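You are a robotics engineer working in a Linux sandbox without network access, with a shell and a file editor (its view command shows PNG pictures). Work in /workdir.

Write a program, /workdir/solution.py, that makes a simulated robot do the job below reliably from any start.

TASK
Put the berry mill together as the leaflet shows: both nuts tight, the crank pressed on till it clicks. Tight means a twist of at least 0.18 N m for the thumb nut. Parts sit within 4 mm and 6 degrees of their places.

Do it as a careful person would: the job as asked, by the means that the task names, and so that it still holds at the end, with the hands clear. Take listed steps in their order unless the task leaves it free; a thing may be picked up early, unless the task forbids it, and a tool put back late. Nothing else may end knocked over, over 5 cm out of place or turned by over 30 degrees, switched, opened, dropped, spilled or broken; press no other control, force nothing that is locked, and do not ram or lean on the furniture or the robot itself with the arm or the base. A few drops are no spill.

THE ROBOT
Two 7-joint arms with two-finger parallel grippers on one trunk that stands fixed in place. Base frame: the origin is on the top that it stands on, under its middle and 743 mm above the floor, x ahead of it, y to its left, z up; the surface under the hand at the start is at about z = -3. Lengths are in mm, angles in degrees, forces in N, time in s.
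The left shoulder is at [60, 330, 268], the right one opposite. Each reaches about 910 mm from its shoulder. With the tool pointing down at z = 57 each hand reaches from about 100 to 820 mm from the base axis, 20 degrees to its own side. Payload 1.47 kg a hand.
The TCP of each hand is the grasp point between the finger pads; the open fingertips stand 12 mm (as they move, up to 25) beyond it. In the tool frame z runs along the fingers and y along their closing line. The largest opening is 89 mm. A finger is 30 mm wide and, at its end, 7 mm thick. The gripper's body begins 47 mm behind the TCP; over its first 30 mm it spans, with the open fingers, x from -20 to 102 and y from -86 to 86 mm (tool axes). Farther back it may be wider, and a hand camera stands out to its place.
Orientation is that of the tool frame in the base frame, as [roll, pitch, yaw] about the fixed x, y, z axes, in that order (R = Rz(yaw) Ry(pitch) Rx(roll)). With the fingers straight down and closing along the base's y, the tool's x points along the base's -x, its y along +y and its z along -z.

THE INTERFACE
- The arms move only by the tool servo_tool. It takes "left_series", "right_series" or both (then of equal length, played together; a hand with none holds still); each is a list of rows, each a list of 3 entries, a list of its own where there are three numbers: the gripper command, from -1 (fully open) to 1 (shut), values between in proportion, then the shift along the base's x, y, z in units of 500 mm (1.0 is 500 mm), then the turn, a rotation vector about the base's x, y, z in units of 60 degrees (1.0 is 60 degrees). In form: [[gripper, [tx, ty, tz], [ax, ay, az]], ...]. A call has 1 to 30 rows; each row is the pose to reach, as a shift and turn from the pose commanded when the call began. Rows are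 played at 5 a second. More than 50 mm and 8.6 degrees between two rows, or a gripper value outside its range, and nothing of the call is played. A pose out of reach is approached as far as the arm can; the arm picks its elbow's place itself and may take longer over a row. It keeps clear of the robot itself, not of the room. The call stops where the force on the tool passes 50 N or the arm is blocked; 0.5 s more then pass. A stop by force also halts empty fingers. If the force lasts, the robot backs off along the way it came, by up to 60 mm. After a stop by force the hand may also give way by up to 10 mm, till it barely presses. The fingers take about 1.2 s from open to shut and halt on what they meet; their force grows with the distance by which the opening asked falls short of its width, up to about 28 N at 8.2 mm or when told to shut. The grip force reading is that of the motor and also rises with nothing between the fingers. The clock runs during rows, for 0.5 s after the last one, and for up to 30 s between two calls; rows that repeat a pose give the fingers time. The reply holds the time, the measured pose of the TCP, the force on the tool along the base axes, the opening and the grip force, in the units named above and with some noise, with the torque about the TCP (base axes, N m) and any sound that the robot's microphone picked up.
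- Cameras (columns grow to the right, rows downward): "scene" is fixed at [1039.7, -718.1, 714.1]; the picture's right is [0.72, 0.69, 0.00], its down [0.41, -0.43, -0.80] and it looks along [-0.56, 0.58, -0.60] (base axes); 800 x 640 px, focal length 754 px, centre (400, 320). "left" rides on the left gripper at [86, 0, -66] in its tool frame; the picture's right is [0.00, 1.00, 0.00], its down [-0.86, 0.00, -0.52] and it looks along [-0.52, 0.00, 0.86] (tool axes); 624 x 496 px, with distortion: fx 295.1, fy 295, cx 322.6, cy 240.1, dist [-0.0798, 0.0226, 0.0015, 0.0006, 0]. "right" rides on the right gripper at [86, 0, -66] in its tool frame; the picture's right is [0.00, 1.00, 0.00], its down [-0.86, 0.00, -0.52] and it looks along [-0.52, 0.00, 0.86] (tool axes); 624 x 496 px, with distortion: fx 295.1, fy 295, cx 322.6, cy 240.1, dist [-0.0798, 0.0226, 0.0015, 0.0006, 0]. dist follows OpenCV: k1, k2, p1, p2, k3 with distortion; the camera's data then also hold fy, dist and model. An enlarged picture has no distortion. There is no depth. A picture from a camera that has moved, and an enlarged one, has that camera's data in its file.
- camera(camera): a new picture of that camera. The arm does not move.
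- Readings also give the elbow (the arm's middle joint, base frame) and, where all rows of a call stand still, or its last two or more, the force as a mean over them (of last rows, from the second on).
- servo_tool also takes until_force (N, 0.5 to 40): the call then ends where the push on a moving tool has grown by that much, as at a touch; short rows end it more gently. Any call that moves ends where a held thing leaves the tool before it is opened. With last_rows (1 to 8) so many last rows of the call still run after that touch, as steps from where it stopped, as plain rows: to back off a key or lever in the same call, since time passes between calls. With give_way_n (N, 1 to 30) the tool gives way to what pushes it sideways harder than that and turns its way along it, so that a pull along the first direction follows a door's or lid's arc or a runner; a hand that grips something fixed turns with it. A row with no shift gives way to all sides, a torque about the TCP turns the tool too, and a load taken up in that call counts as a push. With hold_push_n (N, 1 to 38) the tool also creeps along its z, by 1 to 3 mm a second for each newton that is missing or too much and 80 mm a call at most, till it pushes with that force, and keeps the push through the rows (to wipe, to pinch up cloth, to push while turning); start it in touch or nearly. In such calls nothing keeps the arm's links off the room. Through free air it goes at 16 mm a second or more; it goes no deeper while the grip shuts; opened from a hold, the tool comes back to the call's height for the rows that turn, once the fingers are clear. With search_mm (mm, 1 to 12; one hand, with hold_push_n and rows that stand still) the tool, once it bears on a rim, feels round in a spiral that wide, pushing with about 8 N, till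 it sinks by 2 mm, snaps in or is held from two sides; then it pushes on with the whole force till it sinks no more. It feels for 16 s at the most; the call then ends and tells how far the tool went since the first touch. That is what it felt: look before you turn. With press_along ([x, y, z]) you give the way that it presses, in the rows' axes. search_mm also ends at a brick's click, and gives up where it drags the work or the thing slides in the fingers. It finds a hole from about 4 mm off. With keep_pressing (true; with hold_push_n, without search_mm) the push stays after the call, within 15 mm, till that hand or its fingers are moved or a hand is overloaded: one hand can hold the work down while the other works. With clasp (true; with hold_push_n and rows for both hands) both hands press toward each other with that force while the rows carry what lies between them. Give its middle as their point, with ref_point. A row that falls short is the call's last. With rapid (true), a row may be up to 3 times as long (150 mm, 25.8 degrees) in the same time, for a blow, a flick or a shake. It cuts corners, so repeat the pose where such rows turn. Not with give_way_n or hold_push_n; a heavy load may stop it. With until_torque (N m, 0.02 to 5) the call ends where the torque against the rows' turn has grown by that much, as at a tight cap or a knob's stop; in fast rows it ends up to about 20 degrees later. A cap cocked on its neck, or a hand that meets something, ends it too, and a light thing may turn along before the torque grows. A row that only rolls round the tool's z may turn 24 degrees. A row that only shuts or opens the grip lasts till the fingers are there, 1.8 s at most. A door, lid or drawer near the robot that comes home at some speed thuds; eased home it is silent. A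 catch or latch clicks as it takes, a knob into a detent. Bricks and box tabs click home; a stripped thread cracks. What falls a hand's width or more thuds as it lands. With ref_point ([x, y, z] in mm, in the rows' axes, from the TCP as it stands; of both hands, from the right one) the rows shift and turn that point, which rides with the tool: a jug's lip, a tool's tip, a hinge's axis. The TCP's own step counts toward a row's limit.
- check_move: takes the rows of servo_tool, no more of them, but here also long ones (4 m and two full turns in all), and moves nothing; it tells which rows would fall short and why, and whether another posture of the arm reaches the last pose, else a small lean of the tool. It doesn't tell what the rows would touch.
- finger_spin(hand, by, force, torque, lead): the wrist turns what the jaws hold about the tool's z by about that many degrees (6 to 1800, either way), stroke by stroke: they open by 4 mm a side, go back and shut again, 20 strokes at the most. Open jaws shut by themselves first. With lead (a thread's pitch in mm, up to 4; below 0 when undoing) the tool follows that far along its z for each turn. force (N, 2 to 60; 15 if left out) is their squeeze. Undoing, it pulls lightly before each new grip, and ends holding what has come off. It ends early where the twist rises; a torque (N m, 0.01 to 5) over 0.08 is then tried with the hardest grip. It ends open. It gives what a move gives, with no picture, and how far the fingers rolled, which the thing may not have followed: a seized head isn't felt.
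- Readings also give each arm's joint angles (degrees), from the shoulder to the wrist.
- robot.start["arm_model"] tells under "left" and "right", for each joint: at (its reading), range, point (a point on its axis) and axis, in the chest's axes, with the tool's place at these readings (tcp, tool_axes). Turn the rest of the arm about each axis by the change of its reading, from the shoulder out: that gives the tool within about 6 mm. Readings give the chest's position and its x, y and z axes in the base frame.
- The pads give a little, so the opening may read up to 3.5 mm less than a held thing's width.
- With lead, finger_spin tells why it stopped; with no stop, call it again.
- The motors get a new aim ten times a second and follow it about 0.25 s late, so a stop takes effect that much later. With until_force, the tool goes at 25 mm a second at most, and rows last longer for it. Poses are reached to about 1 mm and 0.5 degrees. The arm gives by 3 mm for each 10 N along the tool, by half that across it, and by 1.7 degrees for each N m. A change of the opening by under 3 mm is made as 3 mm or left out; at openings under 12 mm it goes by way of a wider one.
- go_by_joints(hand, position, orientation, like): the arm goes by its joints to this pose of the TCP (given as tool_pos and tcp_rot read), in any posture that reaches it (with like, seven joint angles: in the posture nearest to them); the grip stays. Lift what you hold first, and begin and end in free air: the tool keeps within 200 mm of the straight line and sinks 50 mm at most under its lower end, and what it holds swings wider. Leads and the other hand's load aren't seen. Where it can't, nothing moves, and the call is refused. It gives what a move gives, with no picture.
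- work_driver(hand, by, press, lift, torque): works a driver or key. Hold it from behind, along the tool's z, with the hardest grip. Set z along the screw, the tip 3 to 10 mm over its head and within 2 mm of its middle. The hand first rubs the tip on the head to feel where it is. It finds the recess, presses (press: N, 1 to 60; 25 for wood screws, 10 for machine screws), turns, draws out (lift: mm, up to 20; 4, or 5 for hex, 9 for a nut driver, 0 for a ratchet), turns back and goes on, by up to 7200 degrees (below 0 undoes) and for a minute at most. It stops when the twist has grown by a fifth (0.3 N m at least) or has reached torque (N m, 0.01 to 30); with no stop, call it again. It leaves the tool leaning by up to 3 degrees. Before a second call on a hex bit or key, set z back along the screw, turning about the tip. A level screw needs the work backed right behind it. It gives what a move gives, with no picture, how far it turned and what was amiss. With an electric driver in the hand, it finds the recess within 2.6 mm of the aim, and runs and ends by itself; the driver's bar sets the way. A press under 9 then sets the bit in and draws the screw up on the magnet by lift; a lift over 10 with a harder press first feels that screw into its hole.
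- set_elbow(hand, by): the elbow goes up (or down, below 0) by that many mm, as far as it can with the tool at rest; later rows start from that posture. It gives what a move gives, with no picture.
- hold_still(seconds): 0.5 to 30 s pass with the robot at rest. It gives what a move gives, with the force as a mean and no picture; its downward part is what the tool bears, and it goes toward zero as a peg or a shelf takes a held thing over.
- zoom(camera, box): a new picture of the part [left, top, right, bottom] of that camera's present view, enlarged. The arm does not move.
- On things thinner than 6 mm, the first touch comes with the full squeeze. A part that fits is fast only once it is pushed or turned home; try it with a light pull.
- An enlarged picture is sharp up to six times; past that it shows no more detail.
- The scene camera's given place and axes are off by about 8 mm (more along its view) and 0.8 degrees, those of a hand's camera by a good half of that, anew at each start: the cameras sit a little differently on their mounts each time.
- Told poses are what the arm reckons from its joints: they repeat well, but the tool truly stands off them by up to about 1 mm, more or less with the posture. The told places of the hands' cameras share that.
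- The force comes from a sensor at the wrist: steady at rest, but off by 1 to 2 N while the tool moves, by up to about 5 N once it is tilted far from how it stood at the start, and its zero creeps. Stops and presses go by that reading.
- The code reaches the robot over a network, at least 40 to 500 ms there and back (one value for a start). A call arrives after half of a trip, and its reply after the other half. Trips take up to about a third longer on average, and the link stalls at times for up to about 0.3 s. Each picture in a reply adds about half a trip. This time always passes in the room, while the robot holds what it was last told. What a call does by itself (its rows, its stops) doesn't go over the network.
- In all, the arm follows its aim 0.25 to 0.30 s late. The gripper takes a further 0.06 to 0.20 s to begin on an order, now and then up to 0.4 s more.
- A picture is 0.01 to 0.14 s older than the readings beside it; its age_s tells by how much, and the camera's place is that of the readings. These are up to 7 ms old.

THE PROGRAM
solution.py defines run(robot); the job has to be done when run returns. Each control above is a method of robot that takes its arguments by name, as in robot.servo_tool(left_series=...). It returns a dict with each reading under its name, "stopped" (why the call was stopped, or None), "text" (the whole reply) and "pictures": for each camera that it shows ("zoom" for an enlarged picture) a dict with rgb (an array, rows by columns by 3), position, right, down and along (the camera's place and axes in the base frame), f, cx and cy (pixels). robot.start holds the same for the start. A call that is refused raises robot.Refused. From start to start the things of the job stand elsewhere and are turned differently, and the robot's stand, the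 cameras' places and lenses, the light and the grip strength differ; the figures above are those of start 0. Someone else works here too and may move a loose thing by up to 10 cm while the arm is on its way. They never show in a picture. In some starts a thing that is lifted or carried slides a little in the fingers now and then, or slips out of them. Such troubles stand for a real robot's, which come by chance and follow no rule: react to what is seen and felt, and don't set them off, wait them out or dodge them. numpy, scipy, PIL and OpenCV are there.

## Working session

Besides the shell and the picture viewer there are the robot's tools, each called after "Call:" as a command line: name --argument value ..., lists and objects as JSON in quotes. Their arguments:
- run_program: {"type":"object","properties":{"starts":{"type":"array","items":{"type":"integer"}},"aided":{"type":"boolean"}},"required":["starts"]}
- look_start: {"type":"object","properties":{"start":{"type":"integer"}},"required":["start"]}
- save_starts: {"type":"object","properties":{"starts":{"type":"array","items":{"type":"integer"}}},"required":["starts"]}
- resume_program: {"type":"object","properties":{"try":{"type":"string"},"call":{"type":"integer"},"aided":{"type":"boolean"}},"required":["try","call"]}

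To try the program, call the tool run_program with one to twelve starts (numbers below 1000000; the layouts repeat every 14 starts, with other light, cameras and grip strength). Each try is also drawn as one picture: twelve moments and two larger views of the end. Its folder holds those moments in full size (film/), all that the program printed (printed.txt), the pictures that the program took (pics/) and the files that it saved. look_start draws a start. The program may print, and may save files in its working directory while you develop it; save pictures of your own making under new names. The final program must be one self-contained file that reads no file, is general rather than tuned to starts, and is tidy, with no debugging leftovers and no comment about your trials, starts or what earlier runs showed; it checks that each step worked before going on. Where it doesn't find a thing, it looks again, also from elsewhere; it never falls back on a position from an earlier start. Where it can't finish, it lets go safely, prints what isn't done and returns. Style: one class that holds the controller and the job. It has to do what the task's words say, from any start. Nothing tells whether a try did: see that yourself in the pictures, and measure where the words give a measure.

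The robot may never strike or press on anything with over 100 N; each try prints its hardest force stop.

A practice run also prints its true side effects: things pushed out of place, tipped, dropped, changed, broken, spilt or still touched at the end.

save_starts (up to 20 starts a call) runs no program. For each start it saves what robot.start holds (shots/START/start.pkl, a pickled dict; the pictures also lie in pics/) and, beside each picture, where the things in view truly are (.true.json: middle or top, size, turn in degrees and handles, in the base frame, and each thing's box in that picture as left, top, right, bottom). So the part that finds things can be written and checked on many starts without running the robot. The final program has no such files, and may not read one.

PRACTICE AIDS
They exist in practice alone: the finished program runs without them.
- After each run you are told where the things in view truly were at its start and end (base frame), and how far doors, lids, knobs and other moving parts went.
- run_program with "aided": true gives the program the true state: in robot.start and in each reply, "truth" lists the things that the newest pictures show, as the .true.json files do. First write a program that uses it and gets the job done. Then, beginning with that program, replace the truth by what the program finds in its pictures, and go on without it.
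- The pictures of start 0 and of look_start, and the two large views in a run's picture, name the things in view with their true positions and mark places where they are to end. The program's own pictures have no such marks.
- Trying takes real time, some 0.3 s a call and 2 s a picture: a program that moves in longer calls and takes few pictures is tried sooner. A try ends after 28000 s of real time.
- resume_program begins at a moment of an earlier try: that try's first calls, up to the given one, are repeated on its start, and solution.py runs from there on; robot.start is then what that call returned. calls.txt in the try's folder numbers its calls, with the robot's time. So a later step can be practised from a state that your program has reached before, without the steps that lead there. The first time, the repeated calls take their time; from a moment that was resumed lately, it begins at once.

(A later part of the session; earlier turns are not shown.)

View /workdir/runs/055_start3034/film.png

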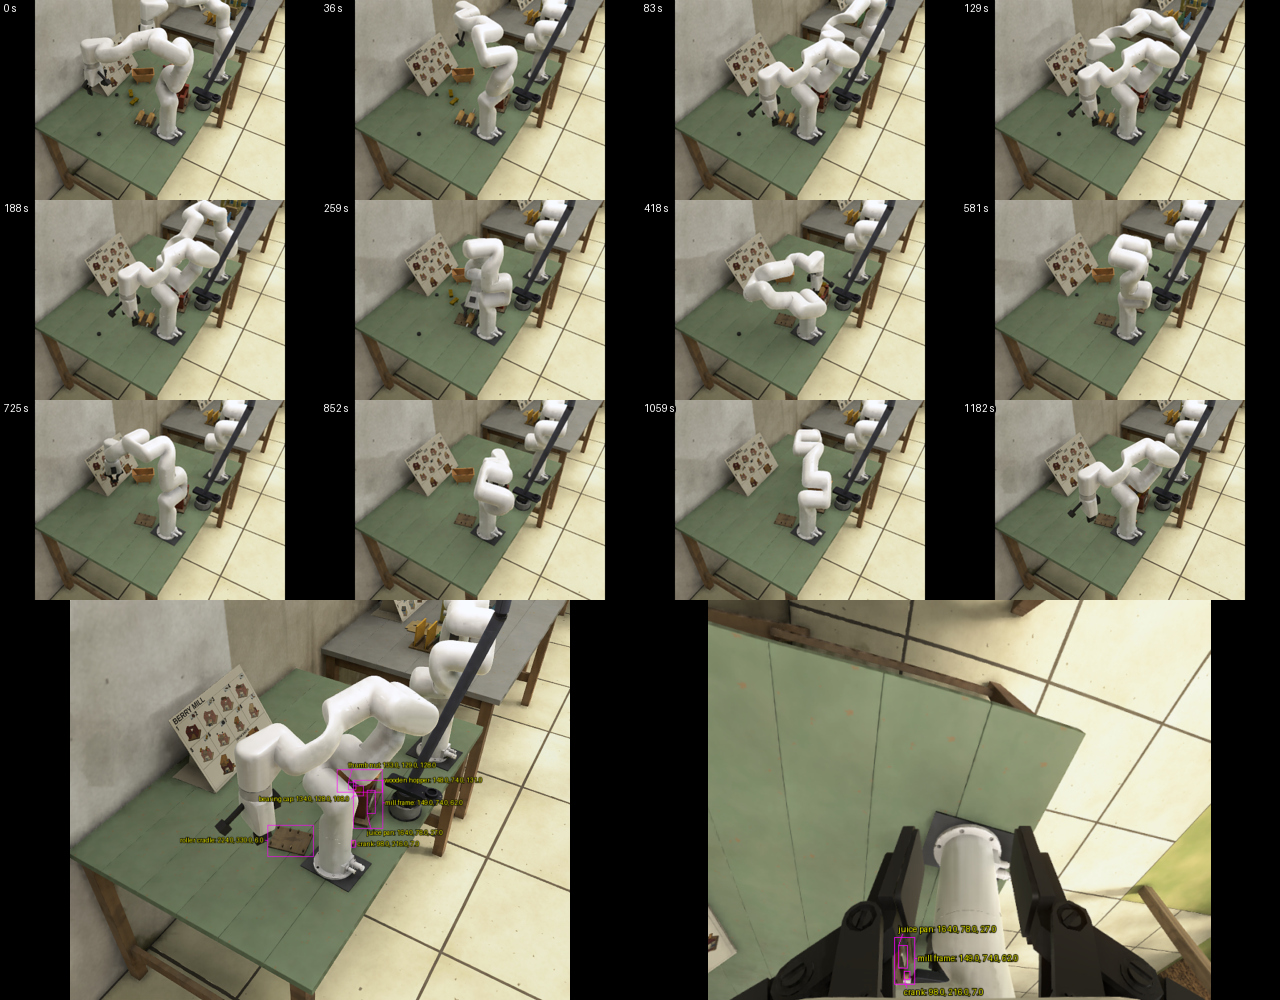

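```bash
cd /workdir && ls && wc -l src/*.py && cat fin.sh mk.sh dall.sh && cat src/i_job.py
```

```text
carve.py
ck.py
col.pkl
col.py
d1.py
d2.py
d3.py
d4.py
dall.sh
dev_fit.py
drop.py
dry.py
e1.py
ed.py
endchk.py
fin.sh
final_v1.py
final_v2.py
final_v3.py
holds.pkl
holds0.pkl
holds1.pkl
k0.py
kin0.py
lg.sh
mk.sh
mkroom.py
mont.py
o1.txt
o2.txt
o3.txt
o4.txt
off.py
ov.py
pics
pr.py
r92.sh
res.sh
rooms.pkl
runs
sh.sh
shots
show.py
solution.py
src
src_ctx10
src_ctx12
src_ctx6
src_ctx7
src_ctx8
src_ctx9
src_old
st.py
start0
stud.py
t1.py
t10.py
t11.py
t12.py
t13.py
t14.py
t15.py
t16.py
t17.py
t18.py
t2.py
t20.py
t21.py
t22.py
t23.py
t24.py
t3.py
t30.py
t31.py
t32.py
t33.py
t34.py
t35.py
t4.py
t40.py
t41.out
t41.py
t42.py
t43.py
t44.py
t45.py
t45_0.pkl
t45_1.pkl
t46.py
t47.py
t48.py
t5.py
t6.py
t60.py
t61.py
t62.py
t63.py
t64.py
t7.py
t70.py
t71.py
t72.py
t73.py
t74.py
t75.py
t8.py
t80.py
t81.py
t82.py
t83.py
t84.py
t85.py
t86.py
t86_0.pkl
t86_1.pkl
t87.py
t88.py
t89.py
t9.py
t90.py
t91.py
t92.py
t93.py
t94.py
t95.py
t96.py
t97.py
t98.py
t99.py
top.py
un.py
v
vl.py
vp.py
    24 src/_x.py
    86 src/a_head.py
   119 src/b_solid.py
   171 src/c_parts.py
   233 src/d_arm.py
    35 src/e1.py
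   425 src/e_see.py
   428 src/f_look.py
   301 src/g_motion.py
   300 src/h_handle.py
   308 src/i_job.py
     1 src/x0.py
    43 src/x1.py
    15 src/x10.py
     3 src/x11.py
     8 src/x12.py
    17 src/x2.py
    32 src/x3.py
    21 src/x4.py
    23 src/x5.py
    28 src/x6.py
    14 src/x7.py
    22 src/x8.py
     5 src/x9.py
    13 src/x_chaos.py
    62 src/x_dev.py
    11 src/x_end.py
    19 src/x_exp.py
     5 src/x_few.py
   125 src/x_log.py
     8 src/x_np.py
     6 src/x_sur.py
    43 src/xb.py
    47 src/xk.py
     4 src/z_run.py
  3005 total
#!/bin/bash
cd /workdir/src; cat a_head.py b_solid.py c_parts.py d_arm.py e_see.py g_motion.py f_look.py h_handle.py i_job.py z_run.py > ../solution.py
#!/bin/bash
# mk.sh EXPERIMENT : builds a dev solution.py
cd /workdir/src; cat a_head.py b_solid.py c_parts.py d_arm.py $(ls e_see.py 2>/dev/null) g_motion.py f_look.py h_handle.py $(ls i_job.py 2>/dev/null) x_dev.py "$@" > ../solution.py
cd /workdir; ./mk.sh x0.py; export OMP_NUM_THREADS=1 OPENBLAS_NUM_THREADS=1
timeout 560 python dry.py 14 1 2 3 4 5 6 > o1.txt 2>&1 & timeout 560 python dry.py 7 8 9 10 11 12 13 > o2.txt 2>&1; wait; cat o1.txt o2.txt | uniq | cut -c1-420

    # ------------------------------------------------ a site for the frame

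    def strain(self, site, limit):
        """The cost of the hardest step with the frame at the site; inf if that is over the limit."""
        around = self.room + solid(thing for thing in self.things if thing.kind in dict(IN_CRADLE))
        parts = [next(thing for thing in self.things if thing.kind is kind) for kind, _ in STEPS]
        mill = [(self.frame.shape, site)] + [
            (part.shape, site @ self.sized(seats[len(seats) // 2])) for part, (_, seats) in zip(parts, STEPS)]
        hardest = 0.0
        for step in (0, *range(len(STEPS), 0, -1)):
            ways = (self.ways_to_press(site, mill + around) if step == len(STEPS)
                    else self.ways_to_fit(parts[step], STEPS[step][1], mill[:step + 1], around))
            if not ways or ways[0].cost > limit:
                return np.inf
            hardest = max(hardest, ways[0].cost)
        return hardest

    def sweep_of(self, site):
        """The frame's base at places along its way to the site."""
        base = build([box((-100, 100), (-75, 75), (0, 120), BROWN)], self.scale)
        return [(base, blend(self.frame.place, site, share)) for share in np.linspace(1, 0, 7, endpoint=False)]

    def in_the_way(self, things, bodies, room):
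        return [thing for thing in things for points in [apply(thing.place, skin(thing.shape))]
                if body_gaps(points[None], np.zeros(len(points)), bodies)[0] < room]

    def choose_site(self):
        """A place to which the frame is easily drawn and where the work is easily done, or None."""
        start, space = self.frame.place, build(WORK_SPACE, self.scale)
        fixed = self.room[1:] + solid(thing for thing in self.things if thing.kind is CRADLE)
        rim = skin(build([box((-100, 100), (-75, 75), (4, 5), BROWN)], self.scale))
        room = min(body_gaps(apply(start, rim)[None], np.zeros(len(rim)), fixed)[0] - 1, 15)
        sites = []
        for offset, yaw in itertools.product(plan_grid((0, 0, 0), 7, 50.0), range(-180, 180, 20)):
            site = moved(start @ turn(Z, yaw), offset)
            if 250 < site[0, 3] < 750 and abs(site[1, 3]) < 400 and inside(self.outline, site[:3, 3]) > 150:
                swept = self.sweep_of(site)
                if body_gaps(carried(np.array([p for _, p in swept]), rim), np.zeros(len(rim)), fixed).min() > room:
                    sites.append((np.linalg.norm(offset) / 150 + abs(yaw) / 60, swept + [(space, site)]))
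        best, least, spare = None, np.inf, 40
        for effort, swept in sorted(sites, key=lambda pair: pair[0]):
            site, effort = swept[-1][1], effort + 0.5 * len(self.in_the_way(self.loose(), swept, 8))
            if spare and least - effort > 1.5:
                total = effort + self.strain(site, min(least - effort, HARDEST - 1))
                spare -= best is not None
                if total < least:
                    best, least = site, total
            elif not spare:
                break
        return best

    def drag(self, site):
        """Draws the frame, which is too heavy to lift, toward the site by one of its walls."""
        frame, ways = self.frame, []
        distance, angle = apart(frame.place, site)
        for share, hand in itertools.product((1.0, 0.5), HANDS):
            goal = blend(frame.place, site, share * min(1, 200 / (distance + 1), 60 / (angle + 1)))
            beyond = goal @ turn(Z, np.clip(gap(frame.place, goal)[5], -8, 8))
            places = [blend(frame.place, goal, part) for part in (0, 0.25, 0.5, 0.75)] + [beyond, goal]
            options = []
            for grip in FRAME.grips:
                hold = self.hold_of(grip)
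                at = frame.place @ hold
                chain = [moved(at @ shift(z=-60), 50 * Z), at @ shift(z=-60), at @ shift(z=-25), at]
                chain += [moved(place @ hold, 4 * Z) for place in places] + [goal @ hold, goal @ hold @ shift(z=-70)]
                options.append(Record(thing=frame, grip=grip, goal=goal, chain=np.array(chain),
                                      opening=self.spread(grip, 26), cost=6 * (1 - share)))
            ways += self.free_ways(hand, options, self.bodies(frame))
        way = self.begin(cheapest(ways))
        self.reach_for(way)
        if not self.glide(way.hand, *way.chain[4:7], speed=70, wait=0):
            self.glide(way.hand, *way.chain[7:-1], speed=70)
        self.set_grip(way.hand, way.opening)
        self.way_out[way.hand] = [self.aim[way.hand] @ shift(z=-70)]
        self.place_at(frame, self.tool(way.hand) @ inverse(self.hold_of(way.grip)))
        self.withdraw(way.hand)
        self.find_again(frame)

    def place_frame(self):
        """Sees to it that the frame stands where the hands can do every step."""
        site, space = None, build(WORK_SPACE, self.scale)
        for _ in range(10):
            if self.strain(self.frame.place, HARDEST) <= HARDEST:
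                self.keep_clear = [(space, self.frame.place)]
                return
            if site is None or max(apart(site, self.frame.place)) < 6:
                site = self.choose_site()
            if site is None:
                break
            self.keep_clear = self.sweep_of(site) + [(space, site)]
            for thing in self.in_the_way(self.loose(), self.keep_clear[:-1], 14):
                if thing.kind not in dict(IN_CRADLE):
                    self.relay(thing, self.ways_to_fit(thing, thing.kind.seats, [(self.frame.shape, site)], self.room))
            self.drag(site)
        raise RuntimeError("the frame cannot be brought to a place where it can be worked on")

    # ---------------------------------------------------------- the steps

    def fetch(self, kind, seats):
        """Picks up a part of the kind so that it can be fitted, moving it or others first if need be."""
        parts = [thing for thing in self.loose() if thing.kind is kind]
        for _ in range(5):
            puts = self.ways_to_fit_now(parts[0], seats, parts)
            ways = cheapest(way for part in parts for way in self.ways_to_fetch(part, part.place, puts))
            if ways:
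                return self.take(ways)
            if not (puts and any(self.relay(part, puts) for part in sorted(parts, key=self.flips))):
                self.make_room(parts[0], None if puts else seats)
        raise RuntimeError(f"the {kind.name} cannot be picked up for fitting")

    def make_room(self, part, seats):
        """Moves away a loose thing that keeps the hands from the seats or, without seats, from the part."""
        def opens(without):
            if seats:
                return self.ways_to_fit_now(part, seats, without)
            return any(self.ways_to_take(hand, part, part.place, part.kind.pinches, without) for hand in HANDS)

        spot = (self.frame if seats else part).place[:3, 3]
        others = sorted((thing for thing in self.loose() if thing is not part),
                        key=lambda thing: np.linalg.norm(thing.place[:3, 3] - spot))
        singly, jointly = [thing for thing in others if opens([thing])], others if opens(others) else []
        for thing in jointly[::-1]:
            rest = [each for each in jointly if each is not thing]
            jointly = rest if opens(rest) else jointly
        if not any(self.relay(thing) for thing in singly or jointly):
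            stuck = [*singly, *jointly, part][0] if seats else part
            stuck.lost = True
            if bottom(stuck.shape, stuck.place) < self.table + 30 and not (seats and stuck is part):
                self.draw_out(stuck)
            raise RuntimeError(f"the hands could not get at the {part.kind.name} or its seat")

    def insert(self, hand, seats):
        """Leads the held part into one of the seats, by sight and at the last by touch."""
        thing, kind = self.load[hand], self.load[hand].kind
        way = self.begin(way for grip in (self.grip_in_use(thing), thing.grip)
                         for way in self.ways_to_fit_now(thing, seats, hands=[hand], grips=[grip]))

        def sighted():
            self.sight(hand, self.frame, 3.0)
            self.check_hold(hand)
            return np.array([self.frame.place @ self.sized(shift(*offset) @ way.path.seat) @ turn(Z, way.twin)
                             @ inverse(thing.hold) for offset in kind.way])

        chain = sighted()
        for aside in (0, 0, 0) if kind.search else (0, -1.5, 1.5, -3, 3):
            self.way_out[hand] = [chain[0]]
            self.glide(hand, chain[1], speed=70)
            chain = sighted() @ shift(x=aside)
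            for step in range(1, len(chain) - 1):
                if self.touch(hand, chain[step], force=4):
                    break
                self.way_out[hand].insert(0, chain[step])
            else:
                if self.feel_in(hand, chain[-1], unit((chain[-1] - chain[-2])[:3, 3])):
                    return
            self.withdraw(hand)
        raise RuntimeError(f"the {kind.name} does not go into its seat")

    def feel_in(self, hand, goal, inward):
        """The last of a part's way, groping about if it stands on the seat's rim; tells whether it went in."""
        kind = self.load[hand].kind
        for push in (0, kind.search) if kind.search else (0,):
            if not self.touch(hand, moved(goal, kind.feel * inward), speed=12) and kind is CRANK:
                raise RuntimeError("the crank's hub has not met the shaft")
            if push:
                self.glide(hand, self.aim[hand], wait=3, hold_push_n=push, search_mm=4, press_along=inward.tolist())
            missing = (goal - self.unloaded(hand))[:3, 3] @ inward
            if missing < kind.short and (kind is not NUT or self.start_thread(hand)):
                if kind is PAN:
                    self.touch(hand, moved(self.aim[hand], -10 * Z - 3 * inward), speed=8)
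                    self.touch(hand, moved(self.aim[hand], 0.5 * Z + 5 * inward), speed=5)
                return True
        return False

    def start_thread(self, hand):
        """Gives the held nut half a turn on its stud; tells whether it then withstands a light pull."""
        start = self.aim[hand]
        self.glide(hand, start @ turn(Z, STROKE), speed=200, hold_push_n=3)
        self.glide(hand, self.aim[hand])
        if self.touch(hand, moved(self.aim[hand], 5 * Z), speed=8):
            return True
        self.glide(hand, moved(start, 5 * Z), speed=200)
        return False

    def put_in(self, kind, seats):
        """Sets a part of the kind into one of the seats; returns that part."""
        hand = self.fetch(kind, seats)
        part, self.load[hand].seats = self.load[hand], seats
        self.insert(hand, seats)
        self.release(hand)
        if kind is NUT:
            self.note_seated(part)
        elif not self.check_seat(part, hand):
            raise RuntimeError(f"the {kind.name} is not in its seat")
        return part

    def tighten(self, nut):
        """Turns a nut down its stud, stroke by stroke, till it is tight on its cap."""
        way = self.begin(cheapest(way for hand in HANDS for way in self.ways_to_take(
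            hand, nut, nut.place, NUT.grips, after=NUT.after)))
        self.reach_for(way)
        hand, start = way.hand, self.aim[way.hand]
        for _ in range(22):
            reply = self.call("finger_spin", hand=hand, by=STROKE, force=15, torque=NUT_TORQUE, lead=1.0)
            self.aim[hand], self.opening[hand] = self.tool(hand), self.width(hand)
            self.way_out[hand] = [self.aim[hand] @ shift(z=-60)]
            if "torque asked for" in (reply["stopped"] or ""):
                break
            start = pose((start[:3, 3] + self.aim[hand][:3, 3]) / 2, start[:3, :3])
            start[2, 3] = self.aim[hand][2, 3] - 0.2
            self.glide(hand, start @ turn(Z, STROKE / 2), start, speed=230)
        else:
            self.miss(nut, "does not get tight")
        self.withdraw(hand)
        self.check_seat(nut, hand)
        self.note_seated(nut)
        if nut.lost or nut.seat[2, 3] > nut.seats[0][2, 3] + 4:
            raise RuntimeError("the nut is not down on its cap")

    def fit(self, kind, seats):
        """Does what is left of one of the leaflet's steps."""
        part = next((part for part in self.mill() if part.seats is seats), None) or self.put_in(kind, seats)
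        if kind is NUT:
            self.tighten(part)
        if kind is CRANK:
            self.press_on(part)

    def begin_press(self, pushes):
        """Brings both hands to the start of one of the pushes, in whichever order that works; returns that push."""
        for push in pushes[:3]:
            for first, second in itertools.permutations((push.brace, push)):
                with contextlib.suppress(RuntimeError):
                    self.begin([first])
                    self.begin([second], alone=False)
                    return push
        raise RuntimeError("the hands find no free way to press the crank on")

    def press_on(self, crank):
        """Presses the crank on till it clicks, while the other hand holds the frame from the far side."""
        push = self.begin_press(self.ways_to_press(self.frame.place, self.bodies(), crank.seat[0, 3]))
        brace, axis = push.brace, self.frame.place[:3, 0]
        self.heard.clear()
        for way, toward in ((brace, axis), (push, -axis)):
            self.way_out[way.hand] = [way.chain[1], way.chain[0]]
            self.glide(way.hand, way.chain[1] @ shift(z=-45))
            if self.touch(way.hand, way.chain[1], force=5):
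                self.miss(crank, "or the frame is in the fingers' way")
            if not self.touch(way.hand, moved(way.chain[1], (24 + crank.kind.play[0]) * toward), speed=10):
                self.miss(crank, "or the frame is not met by the fingers")
        for force in (8, 14, 20, 26, 32, 38, 38):
            if not self.clicked():
                self.glide(push.hand, self.aim[push.hand], wait=5, hold_push_n=force, press_along=(-axis).tolist())
        self.glide(push.hand, push.chain[1], speed=40)
        self.aim[push.hand] = self.unloaded(push.hand)
        self.withdraw(push.hand)
        self.withdraw(brace.hand)
        if not self.clicked():
            self.miss(crank, "has not clicked")

    def clicked(self):
        return any(word in sound for sound in self.heard for word in ("snap", "click"))

    # ------------------------------------------------------ the whole job

    def free_hands(self):
        for hand in HANDS:
            self.withdraw(hand)
            if self.load[hand]:
                self.set_down(hand)

    def persist(self, step, *arguments, attempts=14):
        """Does a step; after a mishap, frees the hands, finds what was lost and tries again."""
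        for _ in range(attempts):
            try:
                self.free_hands()
                for thing in self.things:
                    if thing.lost:
                        self.find_again(thing)
                return step(*arguments)
            except self.mishaps as mishap:
                print(f"Trouble: {mishap}.")
        raise RuntimeError("a step keeps failing")

    def stand_clear(self):
        """Lets go of everything, safely, and folds the arms away."""
        for hand in HANDS:
            with contextlib.suppress(*self.mishaps):
                self.free_hands()
            with contextlib.suppress(*self.mishaps):
                self.lower(hand)
        for hand in [*self.rest] * 2:
            with contextlib.suppress(*self.mishaps):
                self.make_way_for(other(hand))

    def build_mill(self):
        to_do = [f"fitting the {kind.name}" for kind, _ in STEPS]
        try:
            self.survey()
            self.persist(self.place_frame, attempts=5)
            for kind, seats in STEPS:
                self.persist(self.fit, kind, seats)
                to_do.pop(0)
        except self.mishaps as trouble:
            print(f"Giving up: {trouble}.")
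        finally:
            self.stand_clear()
            print("Not done: " + ", ".join(to_do) + "." if to_do else "The mill is put together.")
```

```bash
cd /workdir && cat src/h_handle.py
```

```text
    # ---------------------------------------------------------- planning
    # A way is a chain of tool poses with an opening and a cost; a way that works also has a hand and postures.

    def sized(self, p):
        """A pose given in the parts' nominal sizes, at this mill's scale."""
        return pose(p[:3, 3] * self.scale, p[:3, :3])

    def hold_of(self, grip, twin=0):
        """The tool's pose in the part's frame for a grip."""
        back = fingertip(grip.width * self.scale) * grip.rotation[:, 2]
        return turn(Z, twin) @ pose(grip.tips * self.scale - back, grip.rotation)

    def grip_in_use(self, thing):
        """The grip as the part now lies in the fingers."""
        tips = inverse(thing.hold) @ shift(z=fingertip(thing.grip.width * self.scale))
        return Record(rotation=tips[:3, :3], tips=tips[:3, 3] / self.scale, width=thing.grip.width, cost=0.0)

    def spread(self, grip, play):
        return min(grip.width * self.scale + play, WIDEST)

    def hand_gaps(self, chains, opening, bodies, enough=10.0):
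        """The room that the gripper has to spare along each chain."""
        balls = hand_balls(opening)
        gaps = body_gaps(carried(chains.reshape(-1, 4, 4), balls), 1.1 * balls[:, 3] - 0.35, bodies, enough)
        return gaps.reshape(len(chains), -1).min(1)

    def free_ways(self, hand, ways, bodies, least=0.5, partner=None):
        """Those of the ways that the hand can follow with `least` room to spare, the cheapest first."""
        clear = []
        for opening in {way.opening for way in ways}:
            some = [way for way in ways if way.opening == opening]
            chains = np.array([way.chain for way in some])
            stretch = np.linalg.norm(chains[..., :3, 3] - WRIST * chains[..., :3, 2] - shoulder(hand), axis=2).max(1)
            near = np.flatnonzero((stretch < FULL_STRETCH) & (chains[..., 2, 2].max(1) < 0.3))
            for i, room in zip(near, self.hand_gaps(chains[near], opening, bodies, least + 8) if len(near) else ()):
                if room > least:
                    lean, cramp = 1 + chains[i, :, 2, 2].max(), np.clip(150 - chains[i, :, 0, 3].min(), 0, 120)
                    some[i].cost += (least + 8 - room) / 16 + 2.5 * lean + cramp / 40
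                    for barred in self.out_of_reach[hand]:
                        unlike = np.linalg.norm((chains[i] - barred) * (60, 60, 60, 1), axis=(1, 2)).min()
                        some[i].cost += max(4 - unlike / 15, 0)
                    clear.append(some[i])
        if not clear:
            return []
        costs, postures = self.postures(hand, np.array([way.chain for way in clear]), bodies, partner)
        for way, cost, joints in zip(clear, costs, postures):
            way.cost, way.joints, way.hand = way.cost + cost, joints, hand
        return cheapest(way for way in clear if np.isfinite(way.cost))

    def ways_to_take(self, hand, thing, place, grips, without=(), after=()):
        """Ways to the thing at a place and off with it: as the hand came, or out of the frame as the part went in."""
        kind, ways = thing.kind, []
        local = inverse(self.frame.place) @ place
        in_frame = ((np.abs(apply(local, thing.shape.corners)[:, :2] / self.scale) < (97, 72)).all(1).any()
                    and abs(local[2, 3] / self.scale - kind.seats[0][2, 3]) < 25)
        exits = np.subtract(kind.way[-2::-1], kind.way[-1]) @ self.frame.place[:3, :3].T
        for grip, twin in itertools.product(grips, kind.twins):
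            at = place @ self.hold_of(grip, twin)
            cost = grip.cost + 0.7 * thing.tried.count(grip) + 0.3 * self.parked(hand)
            for play, back, extra in ((26, 120, 0.0), (12, 120, 0.7), (12, 80, 2.0)):
                start = moved(at @ shift(z=-back), back * max(0.8 + at[2, 2], 0) * Z)
                chain = [start, at @ shift(z=-60), at @ shift(z=-25), at] + [at @ move for move in after]
                chain += [moved(at, offset) for offset in exits] if in_frame else [moved(at, 20 * Z), start]
                ways.append(Record(thing=thing, grip=grip, chain=np.array(chain),
                                   opening=self.spread(grip, play), cost=cost + extra))
        return self.free_ways(hand, ways, self.bodies(thing, *without) + [(thing.shape, place)])

    def ways_to_put(self, hand, kind, grips, paths, bodies, after=(), least=0.5):
        """Ways to lead a part along one of the paths, each with its `places`, and to let go of it there."""
        ways = []
        for grip, twin in itertools.product(grips, kind.twins):
            hold = self.hold_of(grip, twin)
            for path in paths:
                chain = path.places @ hold
                chain = np.concatenate([chain, chain[-1] @ np.array([*after, shift(z=-60)])])
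                ways.append(Record(path=path, grip=grip, twin=twin, chain=chain, opening=self.spread(grip, 5),
                                   cost=path.cost))
        return self.free_ways(hand, ways, bodies, least)

    def ways_to_fit(self, thing, seats, mill, around, hands=HANDS, grips=None):
        """Ways to set the part into one of the seats; `mill` and `around` are bodies, the frame the first."""
        kind, points, paths = thing.kind, skin(thing.shape), []
        for seat in seats:
            places = np.array([mill[0][1] @ self.sized(shift(*offset) @ seat) for offset in kind.way])
            if body_gaps(carried(places, points), np.zeros(len(points)), around[1:]).min() > 4:
                paths.append(Record(seat=seat, places=places, cost=apart(seat, np.eye(4))[1] / 60))
        return cheapest(way for hand in hands for way in self.ways_to_put(
            hand, kind, grips or kind.grips, paths, mill + around, kind.after, -1.5 if grips else 0.5))

    def ways_to_fit_now(self, thing, seats, without=(), **choice):
        return self.ways_to_fit(thing, seats, solid(self.mill()), self.bodies(thing, *self.mill(), *without), **choice)

    def ways_to_fetch(self, thing, place, puts):
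        """Ways to take the thing at a place with a hand and a grip that suit one of the ways to put it."""
        ways = []
        for hand in HANDS:
            costs = {put.grip: put.cost for put in puts[::-1] if put.hand == hand}
            for way in self.ways_to_take(hand, thing, place, costs):
                way.cost += costs[way.grip]
                ways.append(way)
        return cheapest(ways)

    def flips(self, thing):
        """How often the thing has to be turned over before it lies as it should."""
        return min(thing.kind.faces, key=lambda face: min(
            (thing.place @ turn(Z, twin))[2, :3] @ face[0] for twin in thing.kind.twins))[1]

    def free_spots(self, thing):
        """Spots on the table with room for the thing, out of the work's way; near and roomy ones first."""
        spots = plan_grid((400, 0, self.table + 12), 9, 45.0)
        spots = spots[[inside(self.outline, spot) > thing.shape.radius + 30 for spot in spots]]
        gaps = body_gaps(spots[:, None], [thing.shape.radius], self.bodies(thing)[1:], 70.0)
        wanted = (gaps > 18) & (body_gaps(spots[:, None], [thing.shape.radius], self.keep_clear) > 0)
        costs = (np.linalg.norm(spots - thing.place[:3, 3], axis=1) / 300 - gaps / 35
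                 + np.linalg.norm(spots - (400, 0, 0), axis=1) / 200)
        return spots[wanted][np.argsort(costs[wanted])]

    def ways_to_pinch(self, thing, place):
        return cheapest(way for hand in HANDS for way in self.ways_to_take(hand, thing, place, thing.kind.pinches))

    def ways_to_lay(self, thing, takes, down):
        """Yields ways to lay the thing on its side `down` with one of the takes' grips, each with its `take`."""
        kind, bodies = thing.kind, self.bodies(thing)
        takes = {(take.hand, take.grip): take for take in takes[::-1]}
        handy = sorted(takes.values(), key=lambda take: take.cost - 4 * max(
            self.hold_of(take.grip, twin)[:3, 2] @ down for twin in kind.twins))
        for spot in self.free_spots(thing)[:45]:
            goals = [resting(thing.shape, down, yaw, spot, self.table)
                     for yaw in np.arange(0, 360 / len(kind.twins) if abs(down[2]) == 1 else 360, 30)]
            paths = [Record(goal=goal, places=np.array([moved(goal, lift * Z) for lift in (110, 50, 3)]), cost=0.0)
                     for goal in goals]
            ways = [way for hand in HANDS for way in self.ways_to_put(
                hand, kind, [take.grip for take in handy if take.hand == hand][:12], paths, bodies)]
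            for way in ways:
                way.take = takes[way.hand, way.grip]
                way.cost += way.take.cost
            yield from cheapest({way.path: way for way in cheapest(ways)[::-1]}.values())

    def way_to_lay(self, thing, takes, puts=None, most_flips=2):
        """A way to lay the thing on the table with one of the takes' grips, or None.
        With puts, it has to lie so that it can be turned over further, or picked up for one of them."""
        def leads_on(place, flips):
            if flips:
                return self.way_to_lay(thing, self.ways_to_pinch(thing, place), None, flips - 1)
            return any(fetch.cost < 9 for fetch in self.ways_to_fetch(thing, place, puts))

        for down, flips in sorted(thing.kind.faces, key=lambda face: face[1]):
            ways = self.ways_to_lay(thing, takes, down) if flips <= most_flips else ()
            for way in itertools.islice(ways, 20 if flips else None):
                if not puts or leads_on(way.path.goal, flips):
                    return way
        return None

    def ways_to_press(self, site, bodies, hub=84.0):
        """Ways for one hand's shut fingers to the crank's hub, each with a `brace` for the other hand opposite."""
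        def ways(hand, x, partner):
            side, found = np.sign(x), []
            for lean, tilt in itertools.product((*FAN, 60, -60), (0, 20, 40)):
                at = (site @ self.sized(shift(x, -21, 99.6)) @ turn(X, lean) @ shift(14 * side)
                      @ facing_down(90 + 90 * side, tilt) @ shift(15, 0, (2 if tilt else 9) - fingertip(0)))
                found.append(Record(chain=np.array([at @ shift(z=-90), at]), opening=0.0, cost=tilt / 40))
            return self.free_ways(hand, found, bodies, partner=partner)

        pushes = []
        for hand in HANDS:
            for push in ways(hand, hub + 27, column(other(hand)))[:3]:
                for brace in ways(other(hand), -80, self.figure(hand, push.joints[-1]))[:1]:
                    push.brace, push.cost = brace, max(push.cost, brace.cost)
                    pushes.append(push)
        return cheapest(pushes)

    # ----------------------------------------------- taking and putting

    def follow(self, way, slack):
        """Shifts a way onto its thing as that is seen now; breaks off if it has moved too far for that."""
        before = way.thing.place
        self.sight(way.hand, way.thing, slack)
        if max(apart(before, way.thing.place)) > 2 * slack:
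            raise RuntimeError(f"the {way.thing.kind.name} has been moved")
        way.chain = way.thing.place @ inverse(before) @ way.chain

    def reach_for(self, way):
        """From the start of a way, closes the fingers on its thing."""
        hand, thing = way.hand, way.thing
        self.check_neighbours(hand)
        self.follow(way, 7.0)
        self.way_out[hand] = [way.chain[0]]
        self.glide(hand, way.chain[1])
        self.follow(way, 3.0)
        self.way_out[hand] = [way.chain[1], way.chain[0]]
        stopped = self.glide(hand, way.chain[3], until_force=8)
        if stopped or apart(self.tool(hand), way.chain[3])[0] > 4:
            self.out_of_reach[hand].append(way.chain[3])
            thing.lost = stopped not in (None, FALLS_SHORT)
            raise RuntimeError(f"the open fingers do not get round the {thing.kind.name}")
        self.follow(way, 2.5)
        self.set_grip(hand, 0)
        thing.tried.append(way.grip)
        if not -4.5 < self.width(hand) - way.grip.width * self.scale < 2.5:
            self.set_grip(hand, way.opening)
            self.miss(thing, "is not between the fingers as it should be")

    def take(self, ways):
        """Picks up a part by one of the ways; returns the hand."""
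        way = self.begin(ways)
        hand, thing = way.hand, way.thing
        self.reach_for(way)
        thing.grip, thing.hold = way.grip, inverse(self.hold_of(way.grip))
        self.load[hand], self.way_out[hand] = thing, list(way.chain[4:])
        if self.glide(hand, way.chain[4], until_force=9) not in (None, FALLS_SHORT):
            self.release(hand)
            if thing.kind is NUT and thing.seats:
                self.note_seated(thing)
            raise RuntimeError(f"the {thing.kind.name} is stuck")
        self.withdraw(hand)
        self.check_hold(hand)
        return hand

    def release(self, hand):
        """Opens the fingers as far as there is room and draws them off the part."""
        thing, chain = self.load[hand], np.array([[self.aim[hand], self.aim[hand] @ shift(z=-25)]])
        roomy = [play for play in (16, 10) if self.hand_gaps(chain, self.spread(thing.grip, play), self.bodies()) > 1]
        self.load[hand], self.way_out[hand] = None, [self.aim[hand] @ shift(z=-60)]
        self.set_grip(hand, self.spread(thing.grip, max(roomy, default=5)))
        self.withdraw(hand)

    def lay(self, way):
        """Sets the held part on the table."""
        hand, thing = self.begin([way]).hand, self.load[way.hand]
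        goal = way.path.goal @ turn(Z, way.twin)
        at = goal @ inverse(thing.hold)
        self.way_out[hand] = [way.chain[0]]
        self.glide(hand, moved(at, 60 * Z))
        if not self.touch(hand, moved(at, 8 * Z), force=4):
            self.touch(hand, moved(at, -5 * Z), speed=12)
        self.release(hand)
        thing.place = goal
        self.sight(hand, thing, 6.0)

    def set_down(self, hand):
        """Frees a hand of what it holds."""
        thing = self.load[hand]
        self.feel_hold(hand)
        way = self.way_to_lay(thing, [Record(hand=hand, grip=self.grip_in_use(thing), cost=0.0),
                                      Record(hand=hand, grip=thing.grip, cost=5.0)])
        if way is None:
            raise RuntimeError(f"there is no place to set the {thing.kind.name} down")
        self.lay(way)

    def lower(self, hand):
        """Where no better way is left: lowers what the hand holds till it rests on something, and lets go."""
        if self.load[hand]:
            self.touch(hand, moved(self.aim[hand], (self.table - self.aim[hand][2, 3]) * Z), force=4)
            self.release(hand)

    def relay(self, thing, puts=None):
        """Lays a loose thing in a better place or on a better side; tells whether there is a way to do that."""
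        flips, takes = self.flips(thing), self.ways_to_pinch(thing, thing.place)
        for most_flips in range(max(flips - 1, 0), flips + 1):
            way = (puts and self.way_to_lay(thing, takes, puts, most_flips)
                   or self.way_to_lay(thing, takes, None, most_flips))
            if way:
                self.take([way.take])
                self.lay(way)
                return True
        return False

    def pulls_into_the_open(self, thing):
        """Level shifts that the thing is free to make, each with a cost; those toward room and the middle first."""
        middle, points = apply(thing.place, thing.shape.middle), apply(thing.place, skin(thing.shape)) + 2 * Z
        pulls = np.c_[circle(60, sides=16), np.zeros(16)]
        room = np.array([body_gaps(points + share * pulls[:, None], np.zeros(len(points)), self.bodies(thing)[1:], 60.0)
                         for share in (0, 0.15, 0.4, 0.7, 1)])
        costs = np.linalg.norm(middle + pulls - (400, 0, 0), axis=1) / 40 - room[-1] / 10
        return [(pulls[i], costs[i]) for i in np.argsort(costs)
                if room[:, i].min() > min(room[0, i], 0) - 1 and inside(self.outline, middle + pulls[i]) > 40]

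    def draw_out(self, thing):
        """Draws a thing that the fingers cannot get round toward the open, with their tips on its top."""
        eye = apply(thing.place, thing.shape.middle) + 2000 * Z
        rays = plan_grid((0, 0, -2000), 3, thing.shape.radius / 6)
        depth, normals, _, _ = cast(solid([thing]), eye, rays)
        tops = sorted((eye + depth[:, None] * rays)[normals[:, 2] > 0.9],
                      key=lambda top: np.linalg.norm((top - eye)[:2]) - 2 * top[2])
        ways, pulls = [], self.pulls_into_the_open(thing)[:4]
        for hand in HANDS:
            options = []
            for top, heading, tilt, (pull, cost) in itertools.product(tops[:2], range(0, 360, 30), (0, 20, 40), pulls):
                at = moved(facing_down(heading, tilt) @ shift(-12 * (tilt > 0), 0, -fingertip(0)), top + 4 * Z)
                chain = [moved(at, step) for step in (100 * Z, 20 * Z, 0 * Z, pull, pull + 80 * Z)]
                options.append(Record(chain=np.array(chain), opening=0.0, cost=cost + tilt / 10, pull=pull))
            ways += self.free_ways(hand, options, self.bodies())
        way = self.begin(cheapest(ways))
        self.way_out[way.hand] = [way.chain[0]]
        self.glide(way.hand, way.chain[1])
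        if self.touch(way.hand, moved(way.chain[2], -12 * Z), speed=12):
            self.glide(way.hand, moved(self.aim[way.hand], way.pull), speed=25, hold_push_n=8, press_along=[0, 0, -1])
            self.way_out[way.hand] = [moved(self.aim[way.hand], 80 * Z)]
        self.withdraw(way.hand)
```

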